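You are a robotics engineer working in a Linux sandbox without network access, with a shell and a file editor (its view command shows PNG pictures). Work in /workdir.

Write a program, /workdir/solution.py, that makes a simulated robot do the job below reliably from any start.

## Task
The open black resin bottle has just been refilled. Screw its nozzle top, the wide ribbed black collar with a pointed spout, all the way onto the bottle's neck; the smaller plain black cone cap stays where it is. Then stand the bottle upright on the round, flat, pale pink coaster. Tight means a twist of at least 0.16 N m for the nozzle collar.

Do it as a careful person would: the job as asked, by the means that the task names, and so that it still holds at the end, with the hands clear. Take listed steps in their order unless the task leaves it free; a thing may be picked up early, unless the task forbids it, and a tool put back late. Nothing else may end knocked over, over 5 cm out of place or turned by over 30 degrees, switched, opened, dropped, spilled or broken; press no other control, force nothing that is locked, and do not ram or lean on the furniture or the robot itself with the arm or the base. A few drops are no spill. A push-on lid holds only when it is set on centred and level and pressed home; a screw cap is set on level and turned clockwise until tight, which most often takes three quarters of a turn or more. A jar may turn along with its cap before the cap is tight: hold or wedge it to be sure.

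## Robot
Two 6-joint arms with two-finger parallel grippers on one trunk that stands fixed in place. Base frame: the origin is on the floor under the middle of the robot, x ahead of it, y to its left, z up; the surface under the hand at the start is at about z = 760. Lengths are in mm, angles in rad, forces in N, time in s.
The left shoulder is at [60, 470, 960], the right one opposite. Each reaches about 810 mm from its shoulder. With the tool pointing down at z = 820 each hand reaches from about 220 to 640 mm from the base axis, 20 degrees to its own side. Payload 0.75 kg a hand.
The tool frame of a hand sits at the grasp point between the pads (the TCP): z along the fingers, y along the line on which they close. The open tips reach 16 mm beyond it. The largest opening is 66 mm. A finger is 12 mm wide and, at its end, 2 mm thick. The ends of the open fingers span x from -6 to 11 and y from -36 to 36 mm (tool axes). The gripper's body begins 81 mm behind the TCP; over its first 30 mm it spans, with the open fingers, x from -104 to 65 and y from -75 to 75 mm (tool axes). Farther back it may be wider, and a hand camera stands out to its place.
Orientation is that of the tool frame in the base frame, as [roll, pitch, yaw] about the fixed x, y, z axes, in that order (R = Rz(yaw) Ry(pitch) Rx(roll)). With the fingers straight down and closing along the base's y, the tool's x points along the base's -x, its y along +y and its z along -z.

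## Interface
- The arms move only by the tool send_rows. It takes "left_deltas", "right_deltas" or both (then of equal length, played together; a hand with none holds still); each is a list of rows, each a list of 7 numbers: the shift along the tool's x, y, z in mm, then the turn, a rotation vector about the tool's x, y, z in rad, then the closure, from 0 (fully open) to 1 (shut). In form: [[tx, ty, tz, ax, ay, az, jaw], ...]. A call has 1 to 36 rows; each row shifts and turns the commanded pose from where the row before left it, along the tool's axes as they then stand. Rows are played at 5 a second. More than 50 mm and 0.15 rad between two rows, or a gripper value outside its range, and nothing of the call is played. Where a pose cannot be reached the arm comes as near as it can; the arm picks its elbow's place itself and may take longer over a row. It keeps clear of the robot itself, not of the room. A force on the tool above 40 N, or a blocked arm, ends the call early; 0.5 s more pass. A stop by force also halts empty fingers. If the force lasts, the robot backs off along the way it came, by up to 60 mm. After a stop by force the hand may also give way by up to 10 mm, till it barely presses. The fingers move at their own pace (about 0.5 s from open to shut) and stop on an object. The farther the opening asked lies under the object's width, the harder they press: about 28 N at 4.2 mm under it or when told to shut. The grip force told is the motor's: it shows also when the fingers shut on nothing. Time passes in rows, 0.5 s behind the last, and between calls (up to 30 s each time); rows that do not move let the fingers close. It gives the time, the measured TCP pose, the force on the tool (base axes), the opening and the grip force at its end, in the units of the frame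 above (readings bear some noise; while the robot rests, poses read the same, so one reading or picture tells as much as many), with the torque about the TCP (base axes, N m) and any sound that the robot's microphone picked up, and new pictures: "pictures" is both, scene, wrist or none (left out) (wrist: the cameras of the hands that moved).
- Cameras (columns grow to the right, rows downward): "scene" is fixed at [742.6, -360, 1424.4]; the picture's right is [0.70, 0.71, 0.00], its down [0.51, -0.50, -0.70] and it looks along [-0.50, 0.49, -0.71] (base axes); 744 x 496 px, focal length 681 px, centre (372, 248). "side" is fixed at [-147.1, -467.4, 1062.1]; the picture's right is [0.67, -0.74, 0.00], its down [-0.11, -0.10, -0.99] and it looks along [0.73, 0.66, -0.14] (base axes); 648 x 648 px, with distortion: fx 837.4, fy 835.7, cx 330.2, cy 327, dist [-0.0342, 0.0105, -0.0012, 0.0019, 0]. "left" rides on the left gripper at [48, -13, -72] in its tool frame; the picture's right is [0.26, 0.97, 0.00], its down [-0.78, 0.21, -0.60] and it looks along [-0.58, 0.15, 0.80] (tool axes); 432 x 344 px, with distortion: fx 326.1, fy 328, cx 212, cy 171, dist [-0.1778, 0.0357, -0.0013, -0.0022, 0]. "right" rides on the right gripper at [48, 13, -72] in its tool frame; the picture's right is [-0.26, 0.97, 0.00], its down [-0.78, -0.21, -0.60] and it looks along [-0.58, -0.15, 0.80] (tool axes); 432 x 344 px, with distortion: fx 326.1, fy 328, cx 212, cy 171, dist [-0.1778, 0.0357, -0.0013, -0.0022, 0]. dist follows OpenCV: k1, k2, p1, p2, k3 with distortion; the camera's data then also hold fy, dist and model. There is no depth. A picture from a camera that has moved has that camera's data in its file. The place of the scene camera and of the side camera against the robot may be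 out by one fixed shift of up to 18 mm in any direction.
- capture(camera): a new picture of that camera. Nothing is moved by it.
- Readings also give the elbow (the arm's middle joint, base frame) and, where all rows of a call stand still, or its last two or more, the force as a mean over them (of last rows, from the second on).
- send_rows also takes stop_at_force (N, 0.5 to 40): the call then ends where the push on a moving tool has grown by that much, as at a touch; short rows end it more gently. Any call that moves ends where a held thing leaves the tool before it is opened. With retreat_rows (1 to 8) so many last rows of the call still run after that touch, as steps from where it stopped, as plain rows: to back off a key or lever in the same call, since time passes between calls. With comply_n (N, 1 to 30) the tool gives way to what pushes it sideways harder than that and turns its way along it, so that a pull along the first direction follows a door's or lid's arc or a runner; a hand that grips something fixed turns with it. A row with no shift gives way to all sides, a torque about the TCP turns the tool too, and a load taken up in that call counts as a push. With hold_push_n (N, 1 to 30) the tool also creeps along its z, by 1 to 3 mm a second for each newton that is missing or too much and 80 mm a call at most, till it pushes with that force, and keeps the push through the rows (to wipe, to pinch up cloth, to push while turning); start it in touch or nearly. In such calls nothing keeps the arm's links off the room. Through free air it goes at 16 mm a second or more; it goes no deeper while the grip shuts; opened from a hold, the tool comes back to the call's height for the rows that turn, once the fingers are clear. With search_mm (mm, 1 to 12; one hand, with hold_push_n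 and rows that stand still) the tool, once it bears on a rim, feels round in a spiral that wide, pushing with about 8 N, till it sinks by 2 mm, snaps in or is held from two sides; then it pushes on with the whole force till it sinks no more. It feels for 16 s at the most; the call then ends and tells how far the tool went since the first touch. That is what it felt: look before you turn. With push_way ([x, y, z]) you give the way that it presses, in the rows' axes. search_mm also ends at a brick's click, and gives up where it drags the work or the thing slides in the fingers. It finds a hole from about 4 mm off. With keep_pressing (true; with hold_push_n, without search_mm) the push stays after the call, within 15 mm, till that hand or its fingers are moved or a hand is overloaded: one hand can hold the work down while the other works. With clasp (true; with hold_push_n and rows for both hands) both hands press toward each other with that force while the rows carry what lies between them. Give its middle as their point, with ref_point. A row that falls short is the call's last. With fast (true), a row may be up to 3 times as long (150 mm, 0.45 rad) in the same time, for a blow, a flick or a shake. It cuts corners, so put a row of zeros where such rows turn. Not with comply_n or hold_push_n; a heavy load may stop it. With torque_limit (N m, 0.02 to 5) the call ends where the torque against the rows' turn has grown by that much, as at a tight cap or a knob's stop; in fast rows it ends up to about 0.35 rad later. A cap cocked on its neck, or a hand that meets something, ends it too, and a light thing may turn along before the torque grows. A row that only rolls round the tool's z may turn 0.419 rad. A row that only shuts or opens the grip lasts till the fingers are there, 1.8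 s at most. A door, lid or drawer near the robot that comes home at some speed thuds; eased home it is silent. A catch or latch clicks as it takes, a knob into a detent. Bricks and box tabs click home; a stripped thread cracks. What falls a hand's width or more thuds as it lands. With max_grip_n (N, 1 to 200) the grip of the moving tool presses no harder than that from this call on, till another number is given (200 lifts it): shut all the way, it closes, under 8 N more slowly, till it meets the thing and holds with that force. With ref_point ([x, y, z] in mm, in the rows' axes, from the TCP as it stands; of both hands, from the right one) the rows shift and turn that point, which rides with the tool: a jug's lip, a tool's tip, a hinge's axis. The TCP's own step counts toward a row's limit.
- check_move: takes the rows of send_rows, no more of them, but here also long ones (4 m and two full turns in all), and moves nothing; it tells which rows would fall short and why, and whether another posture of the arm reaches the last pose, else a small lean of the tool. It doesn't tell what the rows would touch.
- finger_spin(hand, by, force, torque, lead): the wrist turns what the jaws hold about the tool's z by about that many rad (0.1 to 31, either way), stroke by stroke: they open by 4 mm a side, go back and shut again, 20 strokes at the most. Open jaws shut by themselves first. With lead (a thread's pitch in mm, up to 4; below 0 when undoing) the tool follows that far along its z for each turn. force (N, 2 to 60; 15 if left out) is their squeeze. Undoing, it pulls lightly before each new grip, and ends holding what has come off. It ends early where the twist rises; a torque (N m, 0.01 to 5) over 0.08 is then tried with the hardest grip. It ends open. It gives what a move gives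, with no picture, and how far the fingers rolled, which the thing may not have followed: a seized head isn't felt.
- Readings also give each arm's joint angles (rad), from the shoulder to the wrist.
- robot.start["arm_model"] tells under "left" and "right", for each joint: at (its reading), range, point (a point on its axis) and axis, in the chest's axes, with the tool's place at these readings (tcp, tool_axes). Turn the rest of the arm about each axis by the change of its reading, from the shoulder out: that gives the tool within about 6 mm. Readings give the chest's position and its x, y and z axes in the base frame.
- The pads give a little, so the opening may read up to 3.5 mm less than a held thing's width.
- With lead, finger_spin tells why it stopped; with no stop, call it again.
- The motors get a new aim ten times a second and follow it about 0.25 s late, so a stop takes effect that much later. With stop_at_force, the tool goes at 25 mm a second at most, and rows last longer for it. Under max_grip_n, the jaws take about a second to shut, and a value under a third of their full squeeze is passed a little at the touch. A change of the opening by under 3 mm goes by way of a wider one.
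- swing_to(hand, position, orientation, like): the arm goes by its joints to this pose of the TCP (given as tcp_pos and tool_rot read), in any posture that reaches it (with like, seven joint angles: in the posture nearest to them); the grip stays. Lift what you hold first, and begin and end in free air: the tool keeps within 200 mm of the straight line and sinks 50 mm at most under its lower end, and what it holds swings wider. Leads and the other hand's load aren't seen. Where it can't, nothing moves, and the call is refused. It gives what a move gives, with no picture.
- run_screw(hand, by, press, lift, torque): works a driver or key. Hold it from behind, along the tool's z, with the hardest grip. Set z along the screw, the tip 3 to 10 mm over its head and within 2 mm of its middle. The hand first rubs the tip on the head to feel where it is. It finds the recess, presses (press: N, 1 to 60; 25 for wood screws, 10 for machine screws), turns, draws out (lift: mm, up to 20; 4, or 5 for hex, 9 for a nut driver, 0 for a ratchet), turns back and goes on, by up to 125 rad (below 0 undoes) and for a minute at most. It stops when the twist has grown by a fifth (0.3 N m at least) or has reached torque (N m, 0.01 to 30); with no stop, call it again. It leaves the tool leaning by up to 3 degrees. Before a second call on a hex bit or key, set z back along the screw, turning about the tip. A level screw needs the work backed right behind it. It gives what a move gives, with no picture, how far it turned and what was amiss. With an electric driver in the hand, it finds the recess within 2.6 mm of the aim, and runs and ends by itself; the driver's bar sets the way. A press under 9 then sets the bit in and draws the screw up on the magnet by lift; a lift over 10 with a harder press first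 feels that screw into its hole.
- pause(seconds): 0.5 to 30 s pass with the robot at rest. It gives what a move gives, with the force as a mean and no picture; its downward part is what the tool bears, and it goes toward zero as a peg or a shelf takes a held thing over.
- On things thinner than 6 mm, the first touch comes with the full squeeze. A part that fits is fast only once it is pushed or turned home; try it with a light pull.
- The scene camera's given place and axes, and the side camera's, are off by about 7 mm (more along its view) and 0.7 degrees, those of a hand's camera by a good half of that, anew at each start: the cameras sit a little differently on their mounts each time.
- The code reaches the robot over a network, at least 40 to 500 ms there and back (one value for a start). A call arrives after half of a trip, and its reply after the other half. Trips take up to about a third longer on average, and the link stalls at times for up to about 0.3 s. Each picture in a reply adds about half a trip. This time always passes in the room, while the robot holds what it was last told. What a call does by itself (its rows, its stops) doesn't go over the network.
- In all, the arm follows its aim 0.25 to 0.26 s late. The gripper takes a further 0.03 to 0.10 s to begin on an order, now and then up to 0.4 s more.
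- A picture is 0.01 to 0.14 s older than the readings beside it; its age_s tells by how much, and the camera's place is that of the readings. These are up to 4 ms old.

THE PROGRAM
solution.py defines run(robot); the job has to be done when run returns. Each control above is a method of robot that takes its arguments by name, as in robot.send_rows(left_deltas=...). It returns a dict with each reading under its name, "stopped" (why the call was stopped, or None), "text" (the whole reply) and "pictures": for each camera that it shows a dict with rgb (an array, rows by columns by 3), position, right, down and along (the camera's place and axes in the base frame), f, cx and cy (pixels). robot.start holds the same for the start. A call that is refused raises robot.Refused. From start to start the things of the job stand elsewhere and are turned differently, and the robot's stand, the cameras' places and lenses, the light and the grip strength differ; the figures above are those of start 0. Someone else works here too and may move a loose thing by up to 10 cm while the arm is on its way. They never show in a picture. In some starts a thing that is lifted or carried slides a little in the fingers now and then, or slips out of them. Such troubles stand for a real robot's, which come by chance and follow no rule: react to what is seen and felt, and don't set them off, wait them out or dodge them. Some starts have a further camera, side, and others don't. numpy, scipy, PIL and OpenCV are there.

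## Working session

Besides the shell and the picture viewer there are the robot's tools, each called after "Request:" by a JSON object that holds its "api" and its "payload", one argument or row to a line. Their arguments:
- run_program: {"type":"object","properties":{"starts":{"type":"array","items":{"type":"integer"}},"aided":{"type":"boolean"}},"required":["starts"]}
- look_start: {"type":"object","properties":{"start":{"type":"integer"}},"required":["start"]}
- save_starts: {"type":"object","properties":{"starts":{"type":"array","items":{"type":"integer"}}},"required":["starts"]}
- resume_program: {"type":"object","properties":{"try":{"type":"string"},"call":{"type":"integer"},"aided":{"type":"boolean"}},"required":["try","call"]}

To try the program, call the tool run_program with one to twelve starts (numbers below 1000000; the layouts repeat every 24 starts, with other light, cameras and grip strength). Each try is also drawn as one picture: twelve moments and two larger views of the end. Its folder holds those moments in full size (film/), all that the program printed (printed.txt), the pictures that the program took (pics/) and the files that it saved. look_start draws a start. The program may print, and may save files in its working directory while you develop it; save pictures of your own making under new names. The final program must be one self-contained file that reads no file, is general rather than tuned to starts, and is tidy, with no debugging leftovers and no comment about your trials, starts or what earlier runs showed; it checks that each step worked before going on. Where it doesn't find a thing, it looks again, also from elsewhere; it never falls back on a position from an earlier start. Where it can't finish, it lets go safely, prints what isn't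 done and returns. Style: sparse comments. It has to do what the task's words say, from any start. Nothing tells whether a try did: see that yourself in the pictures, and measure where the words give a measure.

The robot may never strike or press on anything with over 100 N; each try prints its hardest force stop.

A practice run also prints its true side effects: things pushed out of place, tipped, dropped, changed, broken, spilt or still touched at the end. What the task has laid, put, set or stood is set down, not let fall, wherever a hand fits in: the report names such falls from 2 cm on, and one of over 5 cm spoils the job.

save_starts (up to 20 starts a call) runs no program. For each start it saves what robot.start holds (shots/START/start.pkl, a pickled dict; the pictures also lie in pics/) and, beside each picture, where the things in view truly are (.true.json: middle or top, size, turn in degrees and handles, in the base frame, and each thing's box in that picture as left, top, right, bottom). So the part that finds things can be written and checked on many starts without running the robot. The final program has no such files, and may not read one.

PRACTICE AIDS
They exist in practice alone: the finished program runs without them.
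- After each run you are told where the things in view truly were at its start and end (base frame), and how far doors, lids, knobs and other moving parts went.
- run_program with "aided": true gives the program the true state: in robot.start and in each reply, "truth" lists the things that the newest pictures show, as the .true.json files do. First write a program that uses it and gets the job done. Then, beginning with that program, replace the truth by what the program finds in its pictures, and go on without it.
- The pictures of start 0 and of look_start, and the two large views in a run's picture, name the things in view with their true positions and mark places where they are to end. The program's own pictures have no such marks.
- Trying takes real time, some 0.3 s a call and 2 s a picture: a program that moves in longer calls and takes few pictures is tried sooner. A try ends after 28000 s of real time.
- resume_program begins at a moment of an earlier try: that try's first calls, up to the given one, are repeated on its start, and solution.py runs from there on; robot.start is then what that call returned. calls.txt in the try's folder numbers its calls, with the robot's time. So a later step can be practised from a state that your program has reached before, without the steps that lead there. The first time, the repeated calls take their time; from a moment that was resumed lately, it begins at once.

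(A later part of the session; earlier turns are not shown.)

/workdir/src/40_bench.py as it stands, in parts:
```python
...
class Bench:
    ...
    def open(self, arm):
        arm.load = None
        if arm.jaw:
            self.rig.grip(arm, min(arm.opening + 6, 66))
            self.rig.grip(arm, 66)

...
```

Request:
{"api": "run_program", "payload": {
  "starts": [11,5,1,2,3,6,7,8],
  "aided": true
}}

```text
start 11: the program ran to its end; ended at 321 s after 168 calls; force stops 0; side effects: none; picture: runs/016_start11/film.png
truly, at the start (base frame, mm): resin bottle middle [474.0, -221.0, 811.0], turned -52.0 degrees; resin coaster middle [374.0, -161.0, 763.0], turned 148.0 degrees; nozzle collar middle [304.0, -403.0, 794.0], turned -135.0 degrees; flower earring middle [489.0, -373.0, 769.0], turned -135.0 degrees; round silicone mould middle [500.0, -359.0, 765.0], turned -135.0 degrees; pointed cap middle [428.0, -520.0, 784.0], turned -135.0 degrees; flower earring middle [516.0, -349.0, 769.0], turned -135.0 degrees; finished ring middle [359.0, -581.0, 765.0], turned -115.0 degrees; agate palette middle [562.0, -306.0, 763.0], turned -135.0 degrees; trinket dish middle [346.0, -594.0, 767.0], turned -135.0 degrees; finished ring middle [334.0, -606.0, 765.0], turned -55.0 degrees; mixing cup middle [449.0, -640.0, 780.0], turned -135.0 degrees; torch button middle [238.0, -641.0, 773.0], slid to -0.0 (shut 0.0, open 2.0); curing torch middle [272.0, -675.0, 773.0], turned -45.0 degrees; mixing cup middle [431.0, -700.0, 780.0], turned -135.0 degrees; tweezers middle [702.0, -246.0, 764.0], turned -38.0 degrees
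truly, at the end (base frame, mm): resin bottle middle [371.0, -161.0, 817.0], turned -44.0 degrees; resin coaster middle [374.0, -161.0, 763.0], turned 148.0 degrees; nozzle collar middle [371.0, -161.0, 888.0], turned -31.0 degrees; flower earring middle [489.0, -373.0, 769.0], turned -135.0 degrees; round silicone mould middle [500.0, -359.0, 765.0], turned -135.0 degrees; flower earring middle [516.0, -349.0, 769.0], turned -135.0 degrees; pointed cap middle [428.0, -520.0, 784.0], turned -135.0 degrees; agate palette middle [562.0, -306.0, 763.0], turned -135.0 degrees; finished ring middle [359.0, -581.0, 765.0], turned -115.0 degrees; trinket dish middle [346.0, -594.0, 767.0], turned -135.0 degrees; finished ring middle [334.0, -606.0, 765.0], turned -55.0 degrees; torch button middle [238.0, -641.0, 773.0], slid to -0.0 (shut 0.0, open 2.0); mixing cup middle [449.0, -640.0, 780.0], turned -135.0 degrees; curing torch middle [272.0, -675.0, 773.0], turned -45.0 degrees
truly, parts that move: torch button slides from 0 (shut) to 2 (open) mm: -0 at the start, -0 to -0 on the way, -0 at the end; tweezer leaf turns from 0 (shut) to 5 (open) degrees: -0 at the start, -0 to -0 on the way, -0 at the end; pink flower case lid turns from 0 (shut) to 125 (open) degrees: -0 at the start, -0 to -0 on the way, -0 at the end
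#103 seat [0.87 0.01 0.92]
#131 TIGHT after 1.52 turns [0.16 0.33 0.37]
#166 off centre 3.3472887329832957
The nozzle top is tight and the bottle stands on the coaster.
calls 168 real 399 cpu 59

start 5: the program ran to its end; ended at 368 s after 217 calls; force stops 0; side effects: none; picture: runs/016_start5/film.png
truly, at the start (base frame, mm): resin bottle middle [495.0, 65.0, 811.0], turned -63.0 degrees; resin coaster middle [405.0, 242.0, 763.0], turned 62.0 degrees; nozzle collar middle [450.0, -20.0, 794.0], turned -90.0 degrees; agate palette middle [565.0, 232.0, 763.0], turned -90.0 degrees; flower earring middle [563.0, 168.0, 769.0], turned -90.0 degrees; round silicone mould middle [558.0, 150.0, 765.0], turned -90.0 degrees; flower earring middle [560.0, 132.0, 769.0], turned -90.0 degrees; torch button middle [572.0, -235.0, 773.0], slid to -0.0 (shut 0.0, open 2.0); pointed cap middle [620.0, -15.0, 784.0], turned -90.0 degrees; finished ring middle [615.0, -107.0, 765.0], turned -70.0 degrees; trinket dish middle [615.0, -125.0, 767.0], turned -90.0 degrees
truly, at the end (base frame, mm): resin bottle middle [404.0, 242.0, 817.0], turned -53.0 degrees; resin coaster middle [405.0, 242.0, 763.0], turned 62.0 degrees; nozzle collar middle [404.0, 242.0, 888.0], turned -122.0 degrees; torch button middle [572.0, -235.0, 773.0], slid to -0.0 (shut 0.0, open 2.0); agate palette middle [565.0, 232.0, 763.0], turned -90.0 degrees; flower earring middle [563.0, 168.0, 769.0], turned -90.0 degrees; round silicone mould middle [558.0, 150.0, 765.0], turned -90.0 degrees; flower earring middle [560.0, 132.0, 769.0], turned -90.0 degrees; curing torch middle [620.0, -235.0, 773.0], turned 0.0 degrees; tweezers middle [620.0, 372.0, 764.0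], turned 7.0 degrees; tweezer leaf middle [611.0, 376.0, 764.0], turned to -0.0 degrees (shut 0.0, open 5.0); flower dish middle [605.0, 445.0, 767.0], turned -90.0 degrees; finished ring middle [615.0, -142.0, 765.0], turned -10.0 degrees; trinket dish middle [615.0, -125.0, 767.0], turned -90.0 degrees; finished ring middle [615.0, -107.0, 765.0], turned -70.0 degrees
truly, parts that move: torch button slides from 0 (shut) to 2 (open) mm: -0 at the start, -0 to -0 on the way, -0 at the end; tweezer leaf turns from 0 (shut) to 5 (open) degrees: -0 at the start, -0 to -0 on the way, -0 at the end; heat gun switch slides from 0 (shut) to 10 (open) mm: -0 at the start, -0 to -0 on the way, -0 at the end; pink flower case lid turns from 0 (shut) to 125 (open) degrees: -0 at the start, -0 to -0 on the way, -0 at the end
#102 seat [-0.02  0.29  0.92]
#179 TIGHT after 1.50 turns [0.36 0.34 0.38]
#215 off centre 1.7657833821015945
The nozzle top is tight and the bottle stands on the coaster.
calls 217 real 442 cpu 57

start 1: the program ran to its end; ended at 387 s after 245 calls; force stops 0; side effects: resin bottle tipped; picture: runs/016_start1/film.png
truly, at the start (base frame, mm): resin bottle middle [319.0, 20.0, 811.0], turned 71.0 degrees; resin coaster middle [360.0, 134.0, 763.0], turned -157.0 degrees; nozzle collar middle [450.0, -120.0, 794.0], turned -90.0 degrees; agate palette middle [552.0, 131.0, 763.0], turned -90.0 degrees; flower earring middle [550.0, 68.0, 769.0], turned -90.0 degrees; round silicone mould middle [545.0, 50.0, 765.0], turned -90.0 degrees; flower earring middle [547.0, 32.0, 769.0], turned -90.0 degrees; tweezers middle [620.0, 272.0, 764.0], turned 7.0 degrees; tweezer leaf middle [611.0, 276.0, 764.0], turned to -0.0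 degrees (shut 0.0, open 5.0); flower dish middle [605.0, 345.0, 767.0], turned -90.0 degrees; pointed cap middle [620.0, -115.0, 784.0], turned -90.0 degrees
truly, at the end (base frame, mm): resin bottle middle [359.0, -5.0, 780.0], turned 20.0 degrees; resin coaster middle [360.0, 134.0, 763.0], turned -157.0 degrees; nozzle collar middle [384.0, -71.0, 780.0], turned 20.0 degrees; agate palette middle [552.0, 131.0, 763.0], turned -90.0 degrees; flower earring middle [550.0, 68.0, 769.0], turned -90.0 degrees; round silicone mould middle [545.0, 50.0, 765.0], turned -90.0 degrees; flower earring middle [547.0, 32.0, 769.0], turned -90.0 degrees; pointed cap middle [620.0, -115.0, 784.0], turned -90.0 degrees; trinket dish middle [615.0, -225.0, 767.0], turned -90.0 degrees; tweezers middle [620.0, 272.0, 764.0], turned 7.0 degrees; tweezer leaf middle [611.0, 276.0, 764.0], turned to -0.0 degrees (shut 0.0, open 5.0); flower dish middle [605.0, 345.0, 767.0], turned -90.0 degrees; mixing cup middle [720.0, -185.0, 780.0], turned -90.0 degrees; pink flower case lid middle [599.0, 455.0, 775.0], turned to -0.0 degrees (shut 0.0, open 125.0); pink flower case middle [600.0, 455.0, 767.0], turned -90.0 degrees
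truly, parts that move: tweezer leaf turns from 0 (shut) to 5 (open) degrees: -0 at the start, -0 to -0 on the way, -0 at the end; torch button slides from 0 (shut) to 2 (open) mm: -0 at the start, -0 to -0 on the way, -0 at the end; pink flower case lid turns from 0 (shut) to 125 (open) degrees: -0 at the start, -0 to -0 on the way, -0 at the end
#61 seat [-0.11 -0.47  0.34]
#90 TIGHT after 1.53 turns [0.27 0.46 0.42]
While standing the bottle on the coaster: the left hand was stopped: stopped in row 18 (left hand): the held thing left the tool; the commanded pose is now the measured one.
While standing the bottle on the coaster: the closed bottle was not found.
While standing the bottle on the coaster: the closed bottle was not found.
Not done: standing the bottle on the coaster.
calls 245 real 482 cpu 104

start 2: the program ran to its end; ended at 247 s after 129 calls; force stops 0; side effects: none; picture: runs/016_start2/film.png
truly, at the start (base frame, mm): resin bottle middle [357.0, 0.0, 811.0], turned 42.0 degrees; resin coaster middle [434.0, 131.0, 763.0], turned 141.0 degrees; nozzle collar middle [500.0, -170.0, 794.0], turned -90.0 degrees; flower earring middle [602.0, -18.0, 769.0], turned -90.0 degrees; round silicone mould middle [600.0, 0.0, 765.0], turned -90.0 degrees; flower earring middle [605.0, 18.0, 769.0], turned -90.0 degrees; pointed cap middle [670.0, -165.0, 784.0], turned -90.0 degrees; agate palette middle [608.0, 81.0, 763.0], turned -90.0 degrees
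truly, at the end (base frame, mm): resin bottle middle [431.0, 130.0, 817.0], turned 57.0 degrees; resin coaster middle [434.0, 131.0, 763.0], turned 141.0 degrees; nozzle collar middle [431.0, 130.0, 888.0], turned 57.0 degrees; torch button middle [622.0, -385.0, 773.0], slid to -0.0 (shut 0.0, open 2.0); pressed sprig middle [638.0, 406.0, 763.0], turned -84.0 degrees; flower dish middle [655.0, 295.0, 767.0], turned -90.0 degrees; pink flower case lid middle [649.0, 405.0, 775.0], turned to -0.0 degrees (shut 0.0, open 125.0); finished ring middle [664.0, -292.0, 765.0], turned -10.0 degrees; trinket dish middle [665.0, -275.0, 767.0], turned -90.0 degrees
truly, parts that move: torch button slides from 0 (shut) to 2 (open) mm: -0 at the start, -0 to -0 on the way, -0 at the end; pink flower case lid turns from 0 (shut) to 125 (open) degrees: -0 at the start, -0 to -0 on the way, -0 at the end; tweezer leaf turns from 0 (shut) to 5 (open) degrees: -0 at the start, -0 to -0 on the way, -0 at the end; white flower case lid turns from 0 (shut) to 125 (open) degrees: -0 at the start, -0 to -0 on the way, -0 at the end
#62 seat [ 0.61 -0.36  1.36]
#91 TIGHT after 1.51 turns [0.26 0.52 0.48]
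#127 off centre 3.6175100744250286
The nozzle top is tight and the bottle stands on the coaster.
calls 129 real 319 cpu 49

start 3: the program ran to its end; ended at 294 s after 128 calls; force stops 0; side effects: none; picture: runs/016_start3/film.png
truly, at the start (base frame, mm): resin bottle middle [389.0, -60.0, 811.0], turned 4.0 degrees; resin coaster middle [454.0, 124.0, 763.0], turned -103.0 degrees; agate palette middle [597.0, -18.0, 763.0], turned -90.0 degrees; nozzle collar middle [500.0, -270.0, 794.0], turned -90.0 degrees; flower earring middle [595.0, -82.0, 769.0], turned -90.0 degrees; round silicone mould middle [590.0, -100.0, 765.0], turned -90.0 degrees; tweezer leaf middle [661.0, 126.0, 764.0], turned to -0.0 degrees (shut 0.0, open 5.0); tweezers middle [670.0, 122.0, 764.0], turned 7.0 degrees; flower earring middle [592.0, -118.0, 769.0], turned -90.0 degrees; flower dish middle [655.0, 195.0, 767.0], turned -90.0 degrees; pressed sprig middle [638.0, 306.0, 763.0], turned -84.0 degrees; pink flower case lid middle [649.0, 305.0, 775.0], turned to -0.0 degrees (shut 0.0, open 125.0)
truly, at the end (base frame, mm): resin bottle middle [451.0, 123.0, 817.0], turned 22.0 degrees; resin coaster middle [454.0, 124.0, 763.0], turned -103.0 degrees; nozzle collar middle [451.0, 123.0, 888.0], turned 49.0 degrees; pressed sprig middle [638.0, 306.0, 763.0], turned -84.0 degrees; pink flower case lid middle [649.0, 305.0, 775.0], turned to -0.0 degrees (shut 0.0, open 125.0); flower earring middle [592.0, -118.0, 769.0], turned -90.0 degrees; pressed sprig middle [633.0, 406.0, 763.0], turned -84.0 degrees; pink flower case middle [650.0, 305.0, 767.0], turned -90.0 degrees; white flower case lid middle [644.0, 405.0, 775.0], turned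 to -0.0 degrees (shut 0.0, open 125.0); round silicone mould middle [590.0, -100.0, 765.0], turned -90.0 degrees; pointed cap middle [670.0, -265.0, 784.0], turned -90.0 degrees; pressed sprig middle [661.0, 304.0, 763.0], turned 96.0 degrees; white flower case middle [645.0, 405.0, 767.0], turned -90.0 degrees; flower earring middle [595.0, -82.0, 769.0], turned -90.0 degrees; finished ring middle [665.0, -357.0, 765.0], turned -70.0 degrees; flower dish middle [655.0, 195.0, 767.0], turned -90.0 degrees
truly, parts that move: tweezer leaf turns from 0 (shut) to 5 (open) degrees: -0 at the start, -0 to -0 on the way, -0 at the end; pink flower case lid turns from 0 (shut) to 125 (open) degrees: -0 at the start, -0 to -0 on the way, -0 at the end; white flower case lid turns from 0 (shut) to 125 (open) degrees: -0 at the start, -0 to -0 on the way, -0 at the end
#63 seat [1.05 0.24 1.56]
#91 TIGHT after 1.50 turns [0.33 0.36 0.49]
#126 off centre 2.8954425954187757
The nozzle top is tight and the bottle stands on the coaster.
calls 128 real 364 cpu 51

start 6: the program ran to its end; ended at 301 s after 163 calls; force stops 0; side effects: none; picture: runs/016_start6/film.png
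truly, at the start (base frame, mm): resin bottle middle [377.0, -29.0, 811.0], turned -104.0 degrees; resin coaster middle [396.0, 139.0, 763.0], turned 142.0 degrees; nozzle collar middle [500.0, -120.0, 794.0], turned -90.0 degrees; pointed cap middle [670.0, -115.0, 784.0], turned -90.0 degrees; finished ring middle [665.0, -207.0, 765.0], turned -70.0 degrees; trinket dish middle [665.0, -225.0, 767.0], turned -90.0 degrees; torch button middle [622.0, -335.0, 773.0], slid to -0.0 (shut 0.0, open 2.0); flower earring middle [613.0, 32.0, 769.0], turned -90.0 degrees; finished ring middle [664.0, -242.0, 765.0], turned -10.0 degrees; round silicone mould middle [611.0, 50.0, 765.0], turned -90.0 degrees; flower earring middle [616.0, 68.0, 769.0], turned -90.0 degrees; curing torch middle [670.0, -335.0, 773.0], turned 0.0 degrees; agate palette middle [618.0, 131.0, 763.0], turned -90.0 degrees; mixing cup middle [770.0, -185.0, 780.0], turned -90.0 degrees
truly, at the end (base frame, mm): resin bottle middle [394.0, 146.0, 817.0], turned -79.0 degrees; resin coaster middle [397.0, 145.0, 763.0], turned 143.0 degrees; nozzle collar middle [394.0, 146.0, 888.0], turned 25.0 degrees; torch button middle [622.0, -335.0, 773.0], slid to -0.0 (shut 0.0, open 2.0); flower dish middle [655.0, 345.0, 767.0], turned -90.0 degrees; agate palette middle [618.0, 131.0, 763.0], turned -90.0 degrees; tweezer leaf middle [661.0, 276.0, 764.0], turned to -0.0 degrees (shut 0.0, open 5.0); tweezers middle [670.0, 272.0, 764.0], turned 7.0 degrees; curing torch middle [670.0, -335.0, 773.0], turned 0.0 degrees
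truly, parts that move: torch button slides from 0 (shut) to 2 (open) mm: -0 at the start, -0 to -0 on the way, -0 at the end; tweezer leaf turns from 0 (shut) to 5 (open) degrees: -0 at the start, -0 to -0 on the way, -0 at the end; pink flower case lid turns from 0 (shut) to 125 (open) degrees: -0 at the start, -0 to -0 on the way, -0 at the end
#62 seat [-0.08 -0.8   0.42]
#90 TIGHT after 1.51 turns [0.27 0.31 0.3 ]
While standing the bottle on the coaster: the left hand was stopped: stopped in row 24 (left hand): the held thing left the tool; the commanded pose is now the measured one.
#161 off centre 3.489193900493954
The nozzle top is tight and the bottle stands on the coaster.
calls 163 real 380 cpu 62

start 7: the program ran to its end; ended at 224 s after 124 calls; force stops 0; side effects: none; picture: runs/016_start7/film.png
truly, at the start (base frame, mm): resin bottle middle [377.0, -74.0, 811.0], turned 64.0 degrees; resin coaster middle [484.0, 180.0, 763.0], turned -104.0 degrees; agate palette middle [593.0, 82.0, 763.0], turned -90.0 degrees; flower earring middle [591.0, 18.0, 769.0], turned -90.0 degrees; round silicone mould middle [586.0, 0.0, 765.0], turned -90.0 degrees; flower earring middle [588.0, -18.0, 769.0], turned -90.0 degrees; tweezers middle [670.0, 222.0, 764.0], turned 7.0 degrees; tweezer leaf middle [661.0, 226.0, 764.0], turned to -0.0 degrees (shut 0.0, open 5.0); flower dish middle [655.0, 295.0, 767.0], turned -90.0 degrees; nozzle collar middle [500.0, -170.0, 794.0], turned -90.0 degrees; pressed sprig middle [638.0, 406.0, 763.0], turned -84.0 degrees; pink flower case lid middle [649.0, 405.0, 775.0], turned to -0.0 degrees (shut 0.0, open 125.0); pink flower case middle [650.0, 405.0, 767.0], turned -90.0 degrees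; pressed sprig middle [661.0, 404.0, 763.0], turned 96.0 degrees
truly, at the end (base frame, mm): resin bottle middle [482.0, 179.0, 817.0], turned 90.0 degrees; resin coaster middle [484.0, 180.0, 763.0], turned -104.0 degrees; nozzle collar middle [482.0, 179.0, 888.0], turned 55.0 degrees; torch button middle [622.0, -385.0, 773.0], slid to -0.0 (shut 0.0, open 2.0); pressed sprig middle [638.0, 406.0, 763.0], turned -84.0 degrees; flower dish middle [655.0, 295.0, 767.0], turned -90.0 degrees; pink flower case lid middle [649.0, 405.0, 775.0], turned to -0.0 degrees (shut 0.0, open 125.0); agate palette middle [593.0, 82.0, 763.0], turned -90.0 degrees; finished ring middle [665.0, -292.0, 765.0], turned -10.0 degrees; pink flower case middle [650.0, 405.0, 767.0], turned -90.0 degrees; trinket dish middle [665.0, -275.0, 767.0], turned -90.0 degrees
truly, parts that move: tweezer leaf turns from 0 (shut) to 5 (open) degrees: -0 at the start, -0 to -0 on the way, -0 at the end; pink flower case lid turns from 0 (shut) to 125 (open) degrees: -0 at the start, -0 to -0 on the way, -0 at the end; torch button slides from 0 (shut) to 2 (open) mm: -0 at the start, -0 to -0 on the way, -0 at the end; white flower case lid turns from 0 (shut) to 125 (open) degrees: -0 at the start, -0 to -0 on the way, -0 at the end
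#61 seat [ 0.96 -0.27  0.73]
#88 TIGHT after 1.49 turns [0.27 0.34 0.34]
#122 off centre 2.1242219744396906
The nozzle top is tight and the bottle stands on the coaster.
calls 124 real 298 cpu 45

start 8: the program ran to its end; ended at 341 s after 194 calls; force stops 0; side effects: resin bottle is still touched; picture: runs/016_start8/film.png
truly, at the start (base frame, mm): resin bottle middle [354.0, 49.0, 811.0], turned 70.0 degrees; resin coaster middle [513.0, 230.0, 763.0], turned -45.0 degrees; nozzle collar middle [500.0, -70.0, 794.0], turned -90.0 degrees; pointed cap middle [670.0, -65.0, 784.0], turned -90.0 degrees; flower earring middle [621.0, 82.0, 769.0], turned -90.0 degrees; round silicone mould middle [619.0, 100.0, 765.0], turned -90.0 degrees; finished ring middle [665.0, -157.0, 765.0], turned -70.0 degrees; trinket dish middle [665.0, -175.0, 767.0], turned -90.0 degrees; torch button middle [622.0, -285.0, 773.0], slid to -0.0 (shut 0.0, open 2.0); finished ring middle [665.0, -192.0, 765.0], turned -10.0 degrees; flower earring middle [624.0, 118.0, 769.0], turned -90.0 degrees
truly, at the end (base frame, mm): resin bottle middle [513.0, 225.0, 839.0], turned 99.0 degrees; resin coaster middle [513.0, 230.0, 763.0], turned -45.0 degrees; nozzle collar middle [512.0, 226.0, 910.0], turned 82.0 degrees; agate palette middle [626.0, 182.0, 763.0], turned -90.0 degrees; flower earring middle [624.0, 118.0, 769.0], turned -90.0 degrees; round silicone mould middle [619.0, 100.0, 765.0], turned -90.0 degrees; tweezers middle [670.0, 322.0, 764.0], turned 7.0 degrees; flower earring middle [621.0, 82.0, 769.0], turned -90.0 degrees; tweezer leaf middle [661.0, 326.0, 764.0], turned to -0.0 degrees (shut 0.0, open 5.0); flower dish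 middle [655.0, 395.0, 767.0], turned -90.0 degrees; pressed sprig middle [638.0, 506.0, 763.0], turned -84.0 degrees; pink flower case lid middle [649.0, 505.0, 775.0], turned to -0.0 degrees (shut 0.0, open 125.0); pink flower case middle [650.0, 505.0, 767.0], turned -90.0 degrees; pointed cap middle [670.0, -65.0, 784.0], turned -90.0 degrees; stir stick middle [860.0, 345.0, 762.0], turned 6.0 degrees; finished ring middle [665.0, -157.0, 765.0], turned -70.0 degrees
truly, parts that move: torch button slides from 0 (shut) to 2 (open) mm: -0 at the start, -0 to -0 on the way, -0 at the end; tweezer leaf turns from 0 (shut) to 5 (open) degrees: -0 at the start, -0 to -0 on the way, -0 at the end; pink flower case lid turns from 0 (shut) to 125 (open) degrees: -0 at the start, -0 to -0 on the way, -0 at the end; white flower case lid turns from 0 (shut) to 125 (open) degrees: -0 at the start, -0 to -0 on the way, -0 at the end
#102 seat [ 0.77 -0.38  0.53]
#130 TIGHT after 1.49 turns [0.29 0.28 0.32]
While standing the bottle on the coaster: the coaster is no longer where it was.
While standing the bottle on the coaster: the coaster is no longer where it was.
While standing the bottle on the coaster: the coaster is no longer where it was.
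Not done: standing the bottle on the coaster.
calls 194 real 421 cpu 66
```

```bash
cd /workdir; awk '/TIGHT/{f=1} f' runs/016_start1/debug.txt | grep -v "TRUE nozzle" | cut -c1-170 | head -22; echo ====6; awk '/TIGHT/{f=1} f' runs/016_start6/debug.txt | grep -v "TRUE nozzle" | cut -c1-170 | head -24; echo ===8;  grep -E "coaster" runs/016_start8/debug.txt | cut -c1-220 | head -6; echo ===5; grep -E "screw|stopped" runs/016_start5/debug.txt | cut -c1-42 | paste - - - 
```

```text
#90 TIGHT after 1.53 turns [0.27 0.46 0.42] [0.0, -0.01, 0.01, 0.06, 0.0, 0.03]
  #96 TRUE resin bottle [313.0, 16.0, 838.0] 68.0 2 [785.0, 890.0]
  #98 TRUE resin bottle [313.0, 16.0, 838.0] 68.0 2 [786.0, 890.0]
#100 measure closed bottle [ 1.44  1.4   0.68  1.47 -0.82 -1.67] change [-0.25 -0.86 -0.58  0.04 -0.24 -0.82] [309.23  15.11 786.27] [-0.15  1.52]
  #101 TRUE resin bottle [313.0, 16.0, 838.0] 68.0 2 [786.0, 891.0]
#102 choose closed bottle 23 (np.float64(0.0509057505377324), array([ 0.85,  0.35,  2.62,  0.02, -1.28,  0.01]))
#102 carry 0 838.837089405732
  #103 send_rows 197.5 {'stopped': 'stopped in row 18 (left hand): the held thing left the tool; the commanded pose is now the measured one'}
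  #103 TRUE resin bottle [359.0, -5.0, 780.0] 20.0 90 [753.0, 808.0]
#103 TROUBLE the left hand was stopped: stopped in row 18 (left hand): the held thing left the tool; the commanded pose is now the measured one
#113 track coaster [356.04 134.46 760.  ] [0.47 0.02 0.   0.   0.08 0.4  1.   0.  ]
#117 track closed bottle [339.09  90.51 760.  ] [0.   0.02 0.   0.   0.01 0.14 0.   0.49]
#117 search closed bottle -0.4692796610169492 (array([267.55, -86.79, 760.  ]), array([-0., -0.,  1.]), array([0.  , 0.  , 0.  , 0.03, 0.01, 0.39, 0.15, 0.03]))
#134 track closed bottle [340.48  87.73 760.  ] [0.   0.78 0.   0.82 0.   0.14 0.   0.47]
#134 search closed bottle -1.6748749218261412 (array([267.53, -86.65, 760.  ]), array([-0., -0.,  1.]), array([0.  , 0.  , 0.  , 0.  , 0.01, 0.37, 0.15, 0.03]))
#153 track closed bottle [338.22  90.02 760.  ] [0.   1.   0.   0.99 0.01 0.89 0.   0.45]
#153 search closed bottle -1.222586847131942 (array([645.19,  82.66, 760.  ]), array([-0., -0.,  1.]), array([0.02, 0.  , 0.01, 0.  , 0.  , 1.  , 0.  , 0.  ]))
#175 track closed bottle [338.58  92.67 760.  ] [0.01 0.42 0.01 0.12 0.   0.74 0.   0.46]
#175 search closed bottle -1.9728499686126804 (array([ 664.9 , -276.59,  760.  ]), array([0., 0., 1.]), array([0., 0., 0., 0., 0., 0., 0., 0.]))
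#175 TROUBLE the closed bottle was not found
#183 track coaster [356.07 134.6  760.  ] [0.47 0.05 0.   0.   0.08 0.45 1.   0.  ]
#187 track closed bottle [341.29  88.38 760.  ] [0.02 0.   0.   0.   0.03 0.07 0.01 0.49]
====6
#90 TIGHT after 1.51 turns [0.27 0.31 0.3 ] [0.0, 0.05, 0.03, 0.08, 0.04, 0.03]
  #92 TRUE resin bottle [370.0, -33.0, 812.0] -105.0 0 [760.0, 863.0]
  #95 TRUE resin bottle [370.0, -32.0, 812.0] -105.0 0 [760.0, 863.0]
  #96 TRUE resin bottle [368.0, -36.0, 818.0] -105.0 1 [766.0, 870.0]
#100 measure closed bottle [-0.73  0.65 -1.05 -1.15 -0.86 -1.2 ] change [15.64  0.23  1.64  0.01  0.98  0.02] [367.25 -33.61 768.73] [-0.91 -0.79]
  #101 TRUE resin bottle [368.0, -36.0, 819.0] -105.0 1 [767.0, 870.0]
  #102 TRUE resin bottle [368.0, -36.0, 819.0] -105.0 1 [767.0, 871.0]
#102 choose closed bottle 21 (np.float64(0.09271799152228817), array([ 0.77,  0.32,  2.55,  0.04, -1.19,  0.06]))
#102 carry 0 844.841141348821
  #103 send_rows 211.3 {'stopped': 'stopped in row 24 (left hand): the held thing left the tool; the commanded pose is now the measured one'}
  #103 TRUE resin bottle [399.0, 78.0, 811.0] -81.0 0 [760.0, 863.0]
  #103 TRUE resin coaster [397.0, 145.0, 763.0] 143.0 0 [760.0, 766.0]
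#103 TROUBLE the left hand was stopped: stopped in row 24 (left hand): the held thing left the tool; the commanded pose is now the measured one
#112 track coaster [395.26 145.9  760.  ] [0.42 0.02 0.   0.   0.45 0.12 0.82 0.07]
#116 track closed bottle [396.79 124.41 760.  ] [0.   0.   0.   0.   0.05 0.53 0.02 0.26]
#116 search closed bottle 1.36005772005772 (array([397.9 ,  79.66, 760.  ]), array([ 0., -0.,  1.]), array([0.  , 0.  , 0.  , 0.  , 0.88, 0.03, 0.63, 0.05]))
#118 choose closed bottle 17 (np.float64(0.0463269419375526), array([ 0.85,  0.45,  2.37,  0.04, -1.13,  0.05]))
#124 track closed bottle [397.8   79.74 760.  ] [0.21 0.13 0.93 0.   0.88 0.02 0.65 0.02]
#129 track closed bottle [397.76  79.78 760.  ] [0.42 0.1  0.77 0.   0.7  0.02 0.52 0.01]
#130    settle left [ 1.21 -2.1   1.02 -0.11 -0.13 -0.13] [-1.94  3.4  -5.03 -3.79  0.69 -2.96]
#131    settle left [ 0.14 -0.85 -0.03 -0.13  0.03 -0.06] [-1.31  4.81 -5.31 -3.69 -0.74 -0.91]
#132 closed closed bottle 39.7 26.2
  #133 TRUE resin bottle [398.0, 78.0, 828.0] -81.0 0 [777.0, 880.0]
  #136 TRUE resin bottle [398.0, 79.0, 828.0] -81.0 0 [777.0, 880.0]
===8
  #1 TRUE resin coaster [513.0, 230.0, 763.0] -45.0 0 [760.0, 766.0]
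#18 search coaster 9.516666666666666 (array([514.08, 229.64, 760.  ]), array([-0., -0.,  1.]), array([0.6 , 0.  , 0.97, 0.  , 0.63, 0.02, 0.53, 0.  ]))
#150 track coaster [514.47 229.85 760.  ] [0.   0.   0.57 0.25 0.62 0.25 0.55 0.2 ]
#150 search coaster -1.5 (array([630.55, 100.73, 760.  ]), array([-0.,  0.,  1.]), array([0.  , 0.  , 0.32, 0.6 , 0.05, 0.33, 0.03, 0.6 ]))
#150 TROUBLE the coaster is no longer where it was
#156 track coaster [514.28 229.7  760.  ] [0.   0.   0.   0.   0.83 0.1  0.67 0.02]
===5
#108    screw -2.65 0.0 0.04 65.6 [  0.97 	#109    screw -2.61 -0.01 0.03 65.6 [  1.0	#110    screw -2.57 0.0 0.05 65.6 [  0.87 
#112    screw -2.52 0.09 0.04 27.0 [  1.05	#113    screw -2.47 0.1 0.07 27.0 [  1.16 	#114    screw -2.42 0.11 0.04 27.0 [  1.31
#115    screw -2.37 0.13 0.02 27.0 [  1.48	#116    screw -2.32 0.12 0.04 27.0 [  1.62	#117    screw -2.27 0.08 -0.02 27.0 [  1.6
#118    screw -2.22 0.12 -0.06 27.0 [  1.5	#119    screw -2.17 0.14 0.03 27.0 [  1.61	#120    screw -2.12 0.1 0.0 27.0 [  1.77  
#121    screw -2.07 0.13 0.0 27.0 [  1.59 	#122    screw -2.02 0.09 -0.01 27.0 [  1.7	#123    screw -1.97 0.13 0.01 27.0 [  1.75
#124    screw -1.92 0.1 -0.02 27.0 [  1.88	#125    screw -1.87 0.12 0.0 27.0 [  2.02 	#131    screw -2.65 -0.03 0.0 66.0 [  0.02
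#132    screw -2.61 -0.01 0.02 66.0 [ -0.1	#133    screw -2.56 0.01 0.01 66.0 [  0.41	#135    screw -2.52 0.04 0.0 26.9 [  0.34 
#136    screw -2.47 0.06 -0.02 26.9 [  0.4	#138    screw 2.79 0.12 -0.09 26.7 [ -0.79	#145    screw -2.66 0.07 0.03 65.6 [  1.44
#146    screw -2.61 0.0 0.03 65.6 [  1.48 	#147    screw -2.57 -0.04 0.05 65.6 [  1.4	#149    screw -2.52 0.09 0.05 28.1 [  1.47
#150    screw -2.48 0.12 -0.01 28.1 [  1.5	#151    screw -2.42 0.09 -0.09 28.1 [  1.7	#152    screw -2.37 0.1 0.0 28.1 [  1.86  
#153    screw -2.32 0.09 -0.02 28.1 [  2.2	#154    screw -2.27 0.12 0.02 27.9 [  2.45	#155    screw -2.23 0.1 0.01 27.9 [  2.49 
#156    screw -2.18 0.13 -0.02 27.9 [  2.6	#157    screw -2.13 0.15 -0.01 27.9 [  2.5	#158    screw -2.08 0.14 0.02 27.9 [  2.53
#159    screw -2.03 0.1 -0.02 27.9 [  2.69	#160    screw -1.98 0.13 0.02 27.9 [  2.73	#161    screw -1.93 0.12 -0.01 27.9 [  2.9
#162    screw -1.88 0.11 0.01 27.9 [  3.12	#170    screw -2.65 0.04 0.02 66.0 [  0.83	#171    screw -2.61 -0.02 -0.02 66.0 [  0.
#172    screw -2.57 0.0 -0.01 66.0 [  1.04	#174    screw -2.53 0.02 0.0 27.9 [  1.58 	#175    screw -2.47 0.09 -0.01 27.9 [  1.4
  #176 send_rows 303.7 {'stopped': 'stoppe	#176    screw 0.02 -0.33 0.16 27.9 [ -0.61	#177    screw 0.02 0.36 -0.17 27.9 [ -0.61
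#178    screw 0.07 0.34 -0.21 27.9 [ -0.74	#179    screw 0.11 0.38 -0.25 27.9 [ -0.92	
```

```bash
cd /workdir; cat > dev/t15.py <<'E'
import pickle,sys,numpy as np,glob
L=pickle.load(open(glob.glob(f'/workdir/runs/{sys.argv[1]}')[0]+'/log.pkl','rb'))
s=sys.argv[4]
for k in range(int(sys.argv[2]),min(int(sys.argv[3]),len(L))):
    n,a,r=L[k]
    if 'left_tcp_pos' not in r: continue
    print(k,n,len(a.get(s+'_deltas',[])),r['clock'],*[r[s+x] for x in('_tcp_pos','_contact_force','_opening','_gripper_force')],[ (k,v) for k,v in r.items() if 'sound' in k or 'heard' in k])
E
python3 dev/t15.py 016_start1 92 110 left;python3 dev/t15.py 016_start6 92 110 left; python3 - <<'E'
import pickle
L=pickle.load(open('/workdir/runs/016_start1/log.pkl','rb'))
print(L[103][2]['text'][:500])
E
```

```text
92 send_rows 0 181.2 [311.3, 24.5, 833.3] [-0.7, -1.3, -0.2] 38.8 28.1 []
93 send_rows 0 183.1 [311.3, 24.5, 833.3] [-0.1, 0.3, -1.4] 38.8 28.2 []
94 swing_to 0 185.1 [311.4, 24.6, 833.3] [-0.2, 0.1, -0.3] 38.8 27.8 []
95 send_rows 0 186.1 [311.4, 24.6, 833.3] [-0.3, 0.6, -0.8] 38.8 27.4 []
96 send_rows 4 187.5 [310.5, 22.1, 859.2] [4.6, -7.7, -15.6] 38.8 27.9 []
101 swing_to 0 192.0 [310.4, 22.3, 859.8] [2.2, -4.4, -12.3] 38.8 27.6 []
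102 send_rows 0 193.0 [310.4, 22.4, 859.9] [3.8, -4.2, -12.1] 38.8 28.6 []
103 send_rows 24 197.5 [338.1, 97.9, 863.4] [-3.5, 7.6, -1.2] 0.0 20.1 []
104 send_rows 3 198.9 [338.2, 97.5, 863.6] [-3.4, 6.3, -0.4] 6.0 0.2 []
105 send_rows 3 200.5 [338.5, 97.1, 862.7] [-1.7, 5.1, 3.5] 66.0 0.2 []
106 send_rows 8 202.7 [319.5, 121.0, 940.6] [6.6, -6.1, -13.1] 66.0 0.1 []
107 send_rows 2 203.7 [318.7, 121.1, 981.1] [1.5, 0.7, -9.6] 66.0 0.0 []
108 swing_to 0 207.5 [300.6, 296.0, 1012.9] [0.6, -0.3, -7.6] 66.0 0.0 []
109 send_rows 2 208.5 [301.7, 296.3, 1024.2] [-0.3, -0.8, -9.2] 66.0 0.1 []
92 send_rows 0 192.2 [376.6, -20.2, 828.1] [1.1, -1.4, 1.0] 39.0 25.8 []
93 send_rows 0 194.1 [376.6, -20.1, 828.1] [0.9, -1.7, -0.4] 39.0 25.7 []
94 swing_to 0 196.1 [376.5, -20.1, 828.1] [1.2, -0.7, 0.3] 39.0 25.4 []
95 send_rows 0 197.2 [376.5, -20.1, 828.1] [0.6, -0.2, 0.3] 39.0 25.6 []
96 send_rows 4 198.8 [373.6, -23.0, 853.2] [5.8, -10.1, -14.8] 39.0 26.0 []
101 swing_to 0 204.1 [373.1, -22.6, 853.7] [4.1, -7.5, -12.4] 39.0 26.3 []
102 send_rows 0 205.2 [373.2, -22.8, 854.0] [4.5, -6.5, -10.8] 39.0 25.8 []
103 send_rows 24 211.3 [394.3, 143.6, 872.9] [-4.9, 6.9, 1.3] 0.0 22.7 []
104 send_rows 3 212.9 [394.5, 142.8, 873.4] [-4.7, 6.9, 2.4] 6.1 0.1 []
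105 send_rows 3 214.6 [394.7, 142.4, 873.7] [-3.0, 5.0, 3.9] 65.9 0.1 []
106 send_rows 6 216.5 [400.6, 137.7, 983.4] [0.8, -2.4, -8.7] 65.9 0.0 []
107 swing_to 0 220.5 [297.2, 295.6, 1013.3] [-0.3, -0.5, -9.8] 65.9 0.0 []
108 send_rows 2 221.6 [299.2, 295.7, 1024.9] [2.5, -1.6, -6.0] 65.9 0.0 []
clock: 197.5
left_tcp_pos: [338.1, 97.9, 863.4]
left_tool_rot: [-2.902, 1.485, 2.469]
left_contact_force: [-3.5, 7.6, -1.2]
left_torque: [-0.27, -0.27, -0.07]
left_opening: 0.0
left_gripper_force: 20.1
left_joint angles: [0.942, 0.59, 0.0, 2.386, 0.031, -1.321, 0.014]
left_elbow: [187.1, 295.1, 1176.1]
right_tcp_pos: [299.8, -297.1, 1027.2]
right_tool_rot: [3.082, -0.078, -2.806]
right_contact_force: [-1.2, -0.5, -1.1]
right_torque: [0.01, -0.2, -0.01]
right_opening: 65.8
right_gripper_force: 0.
```

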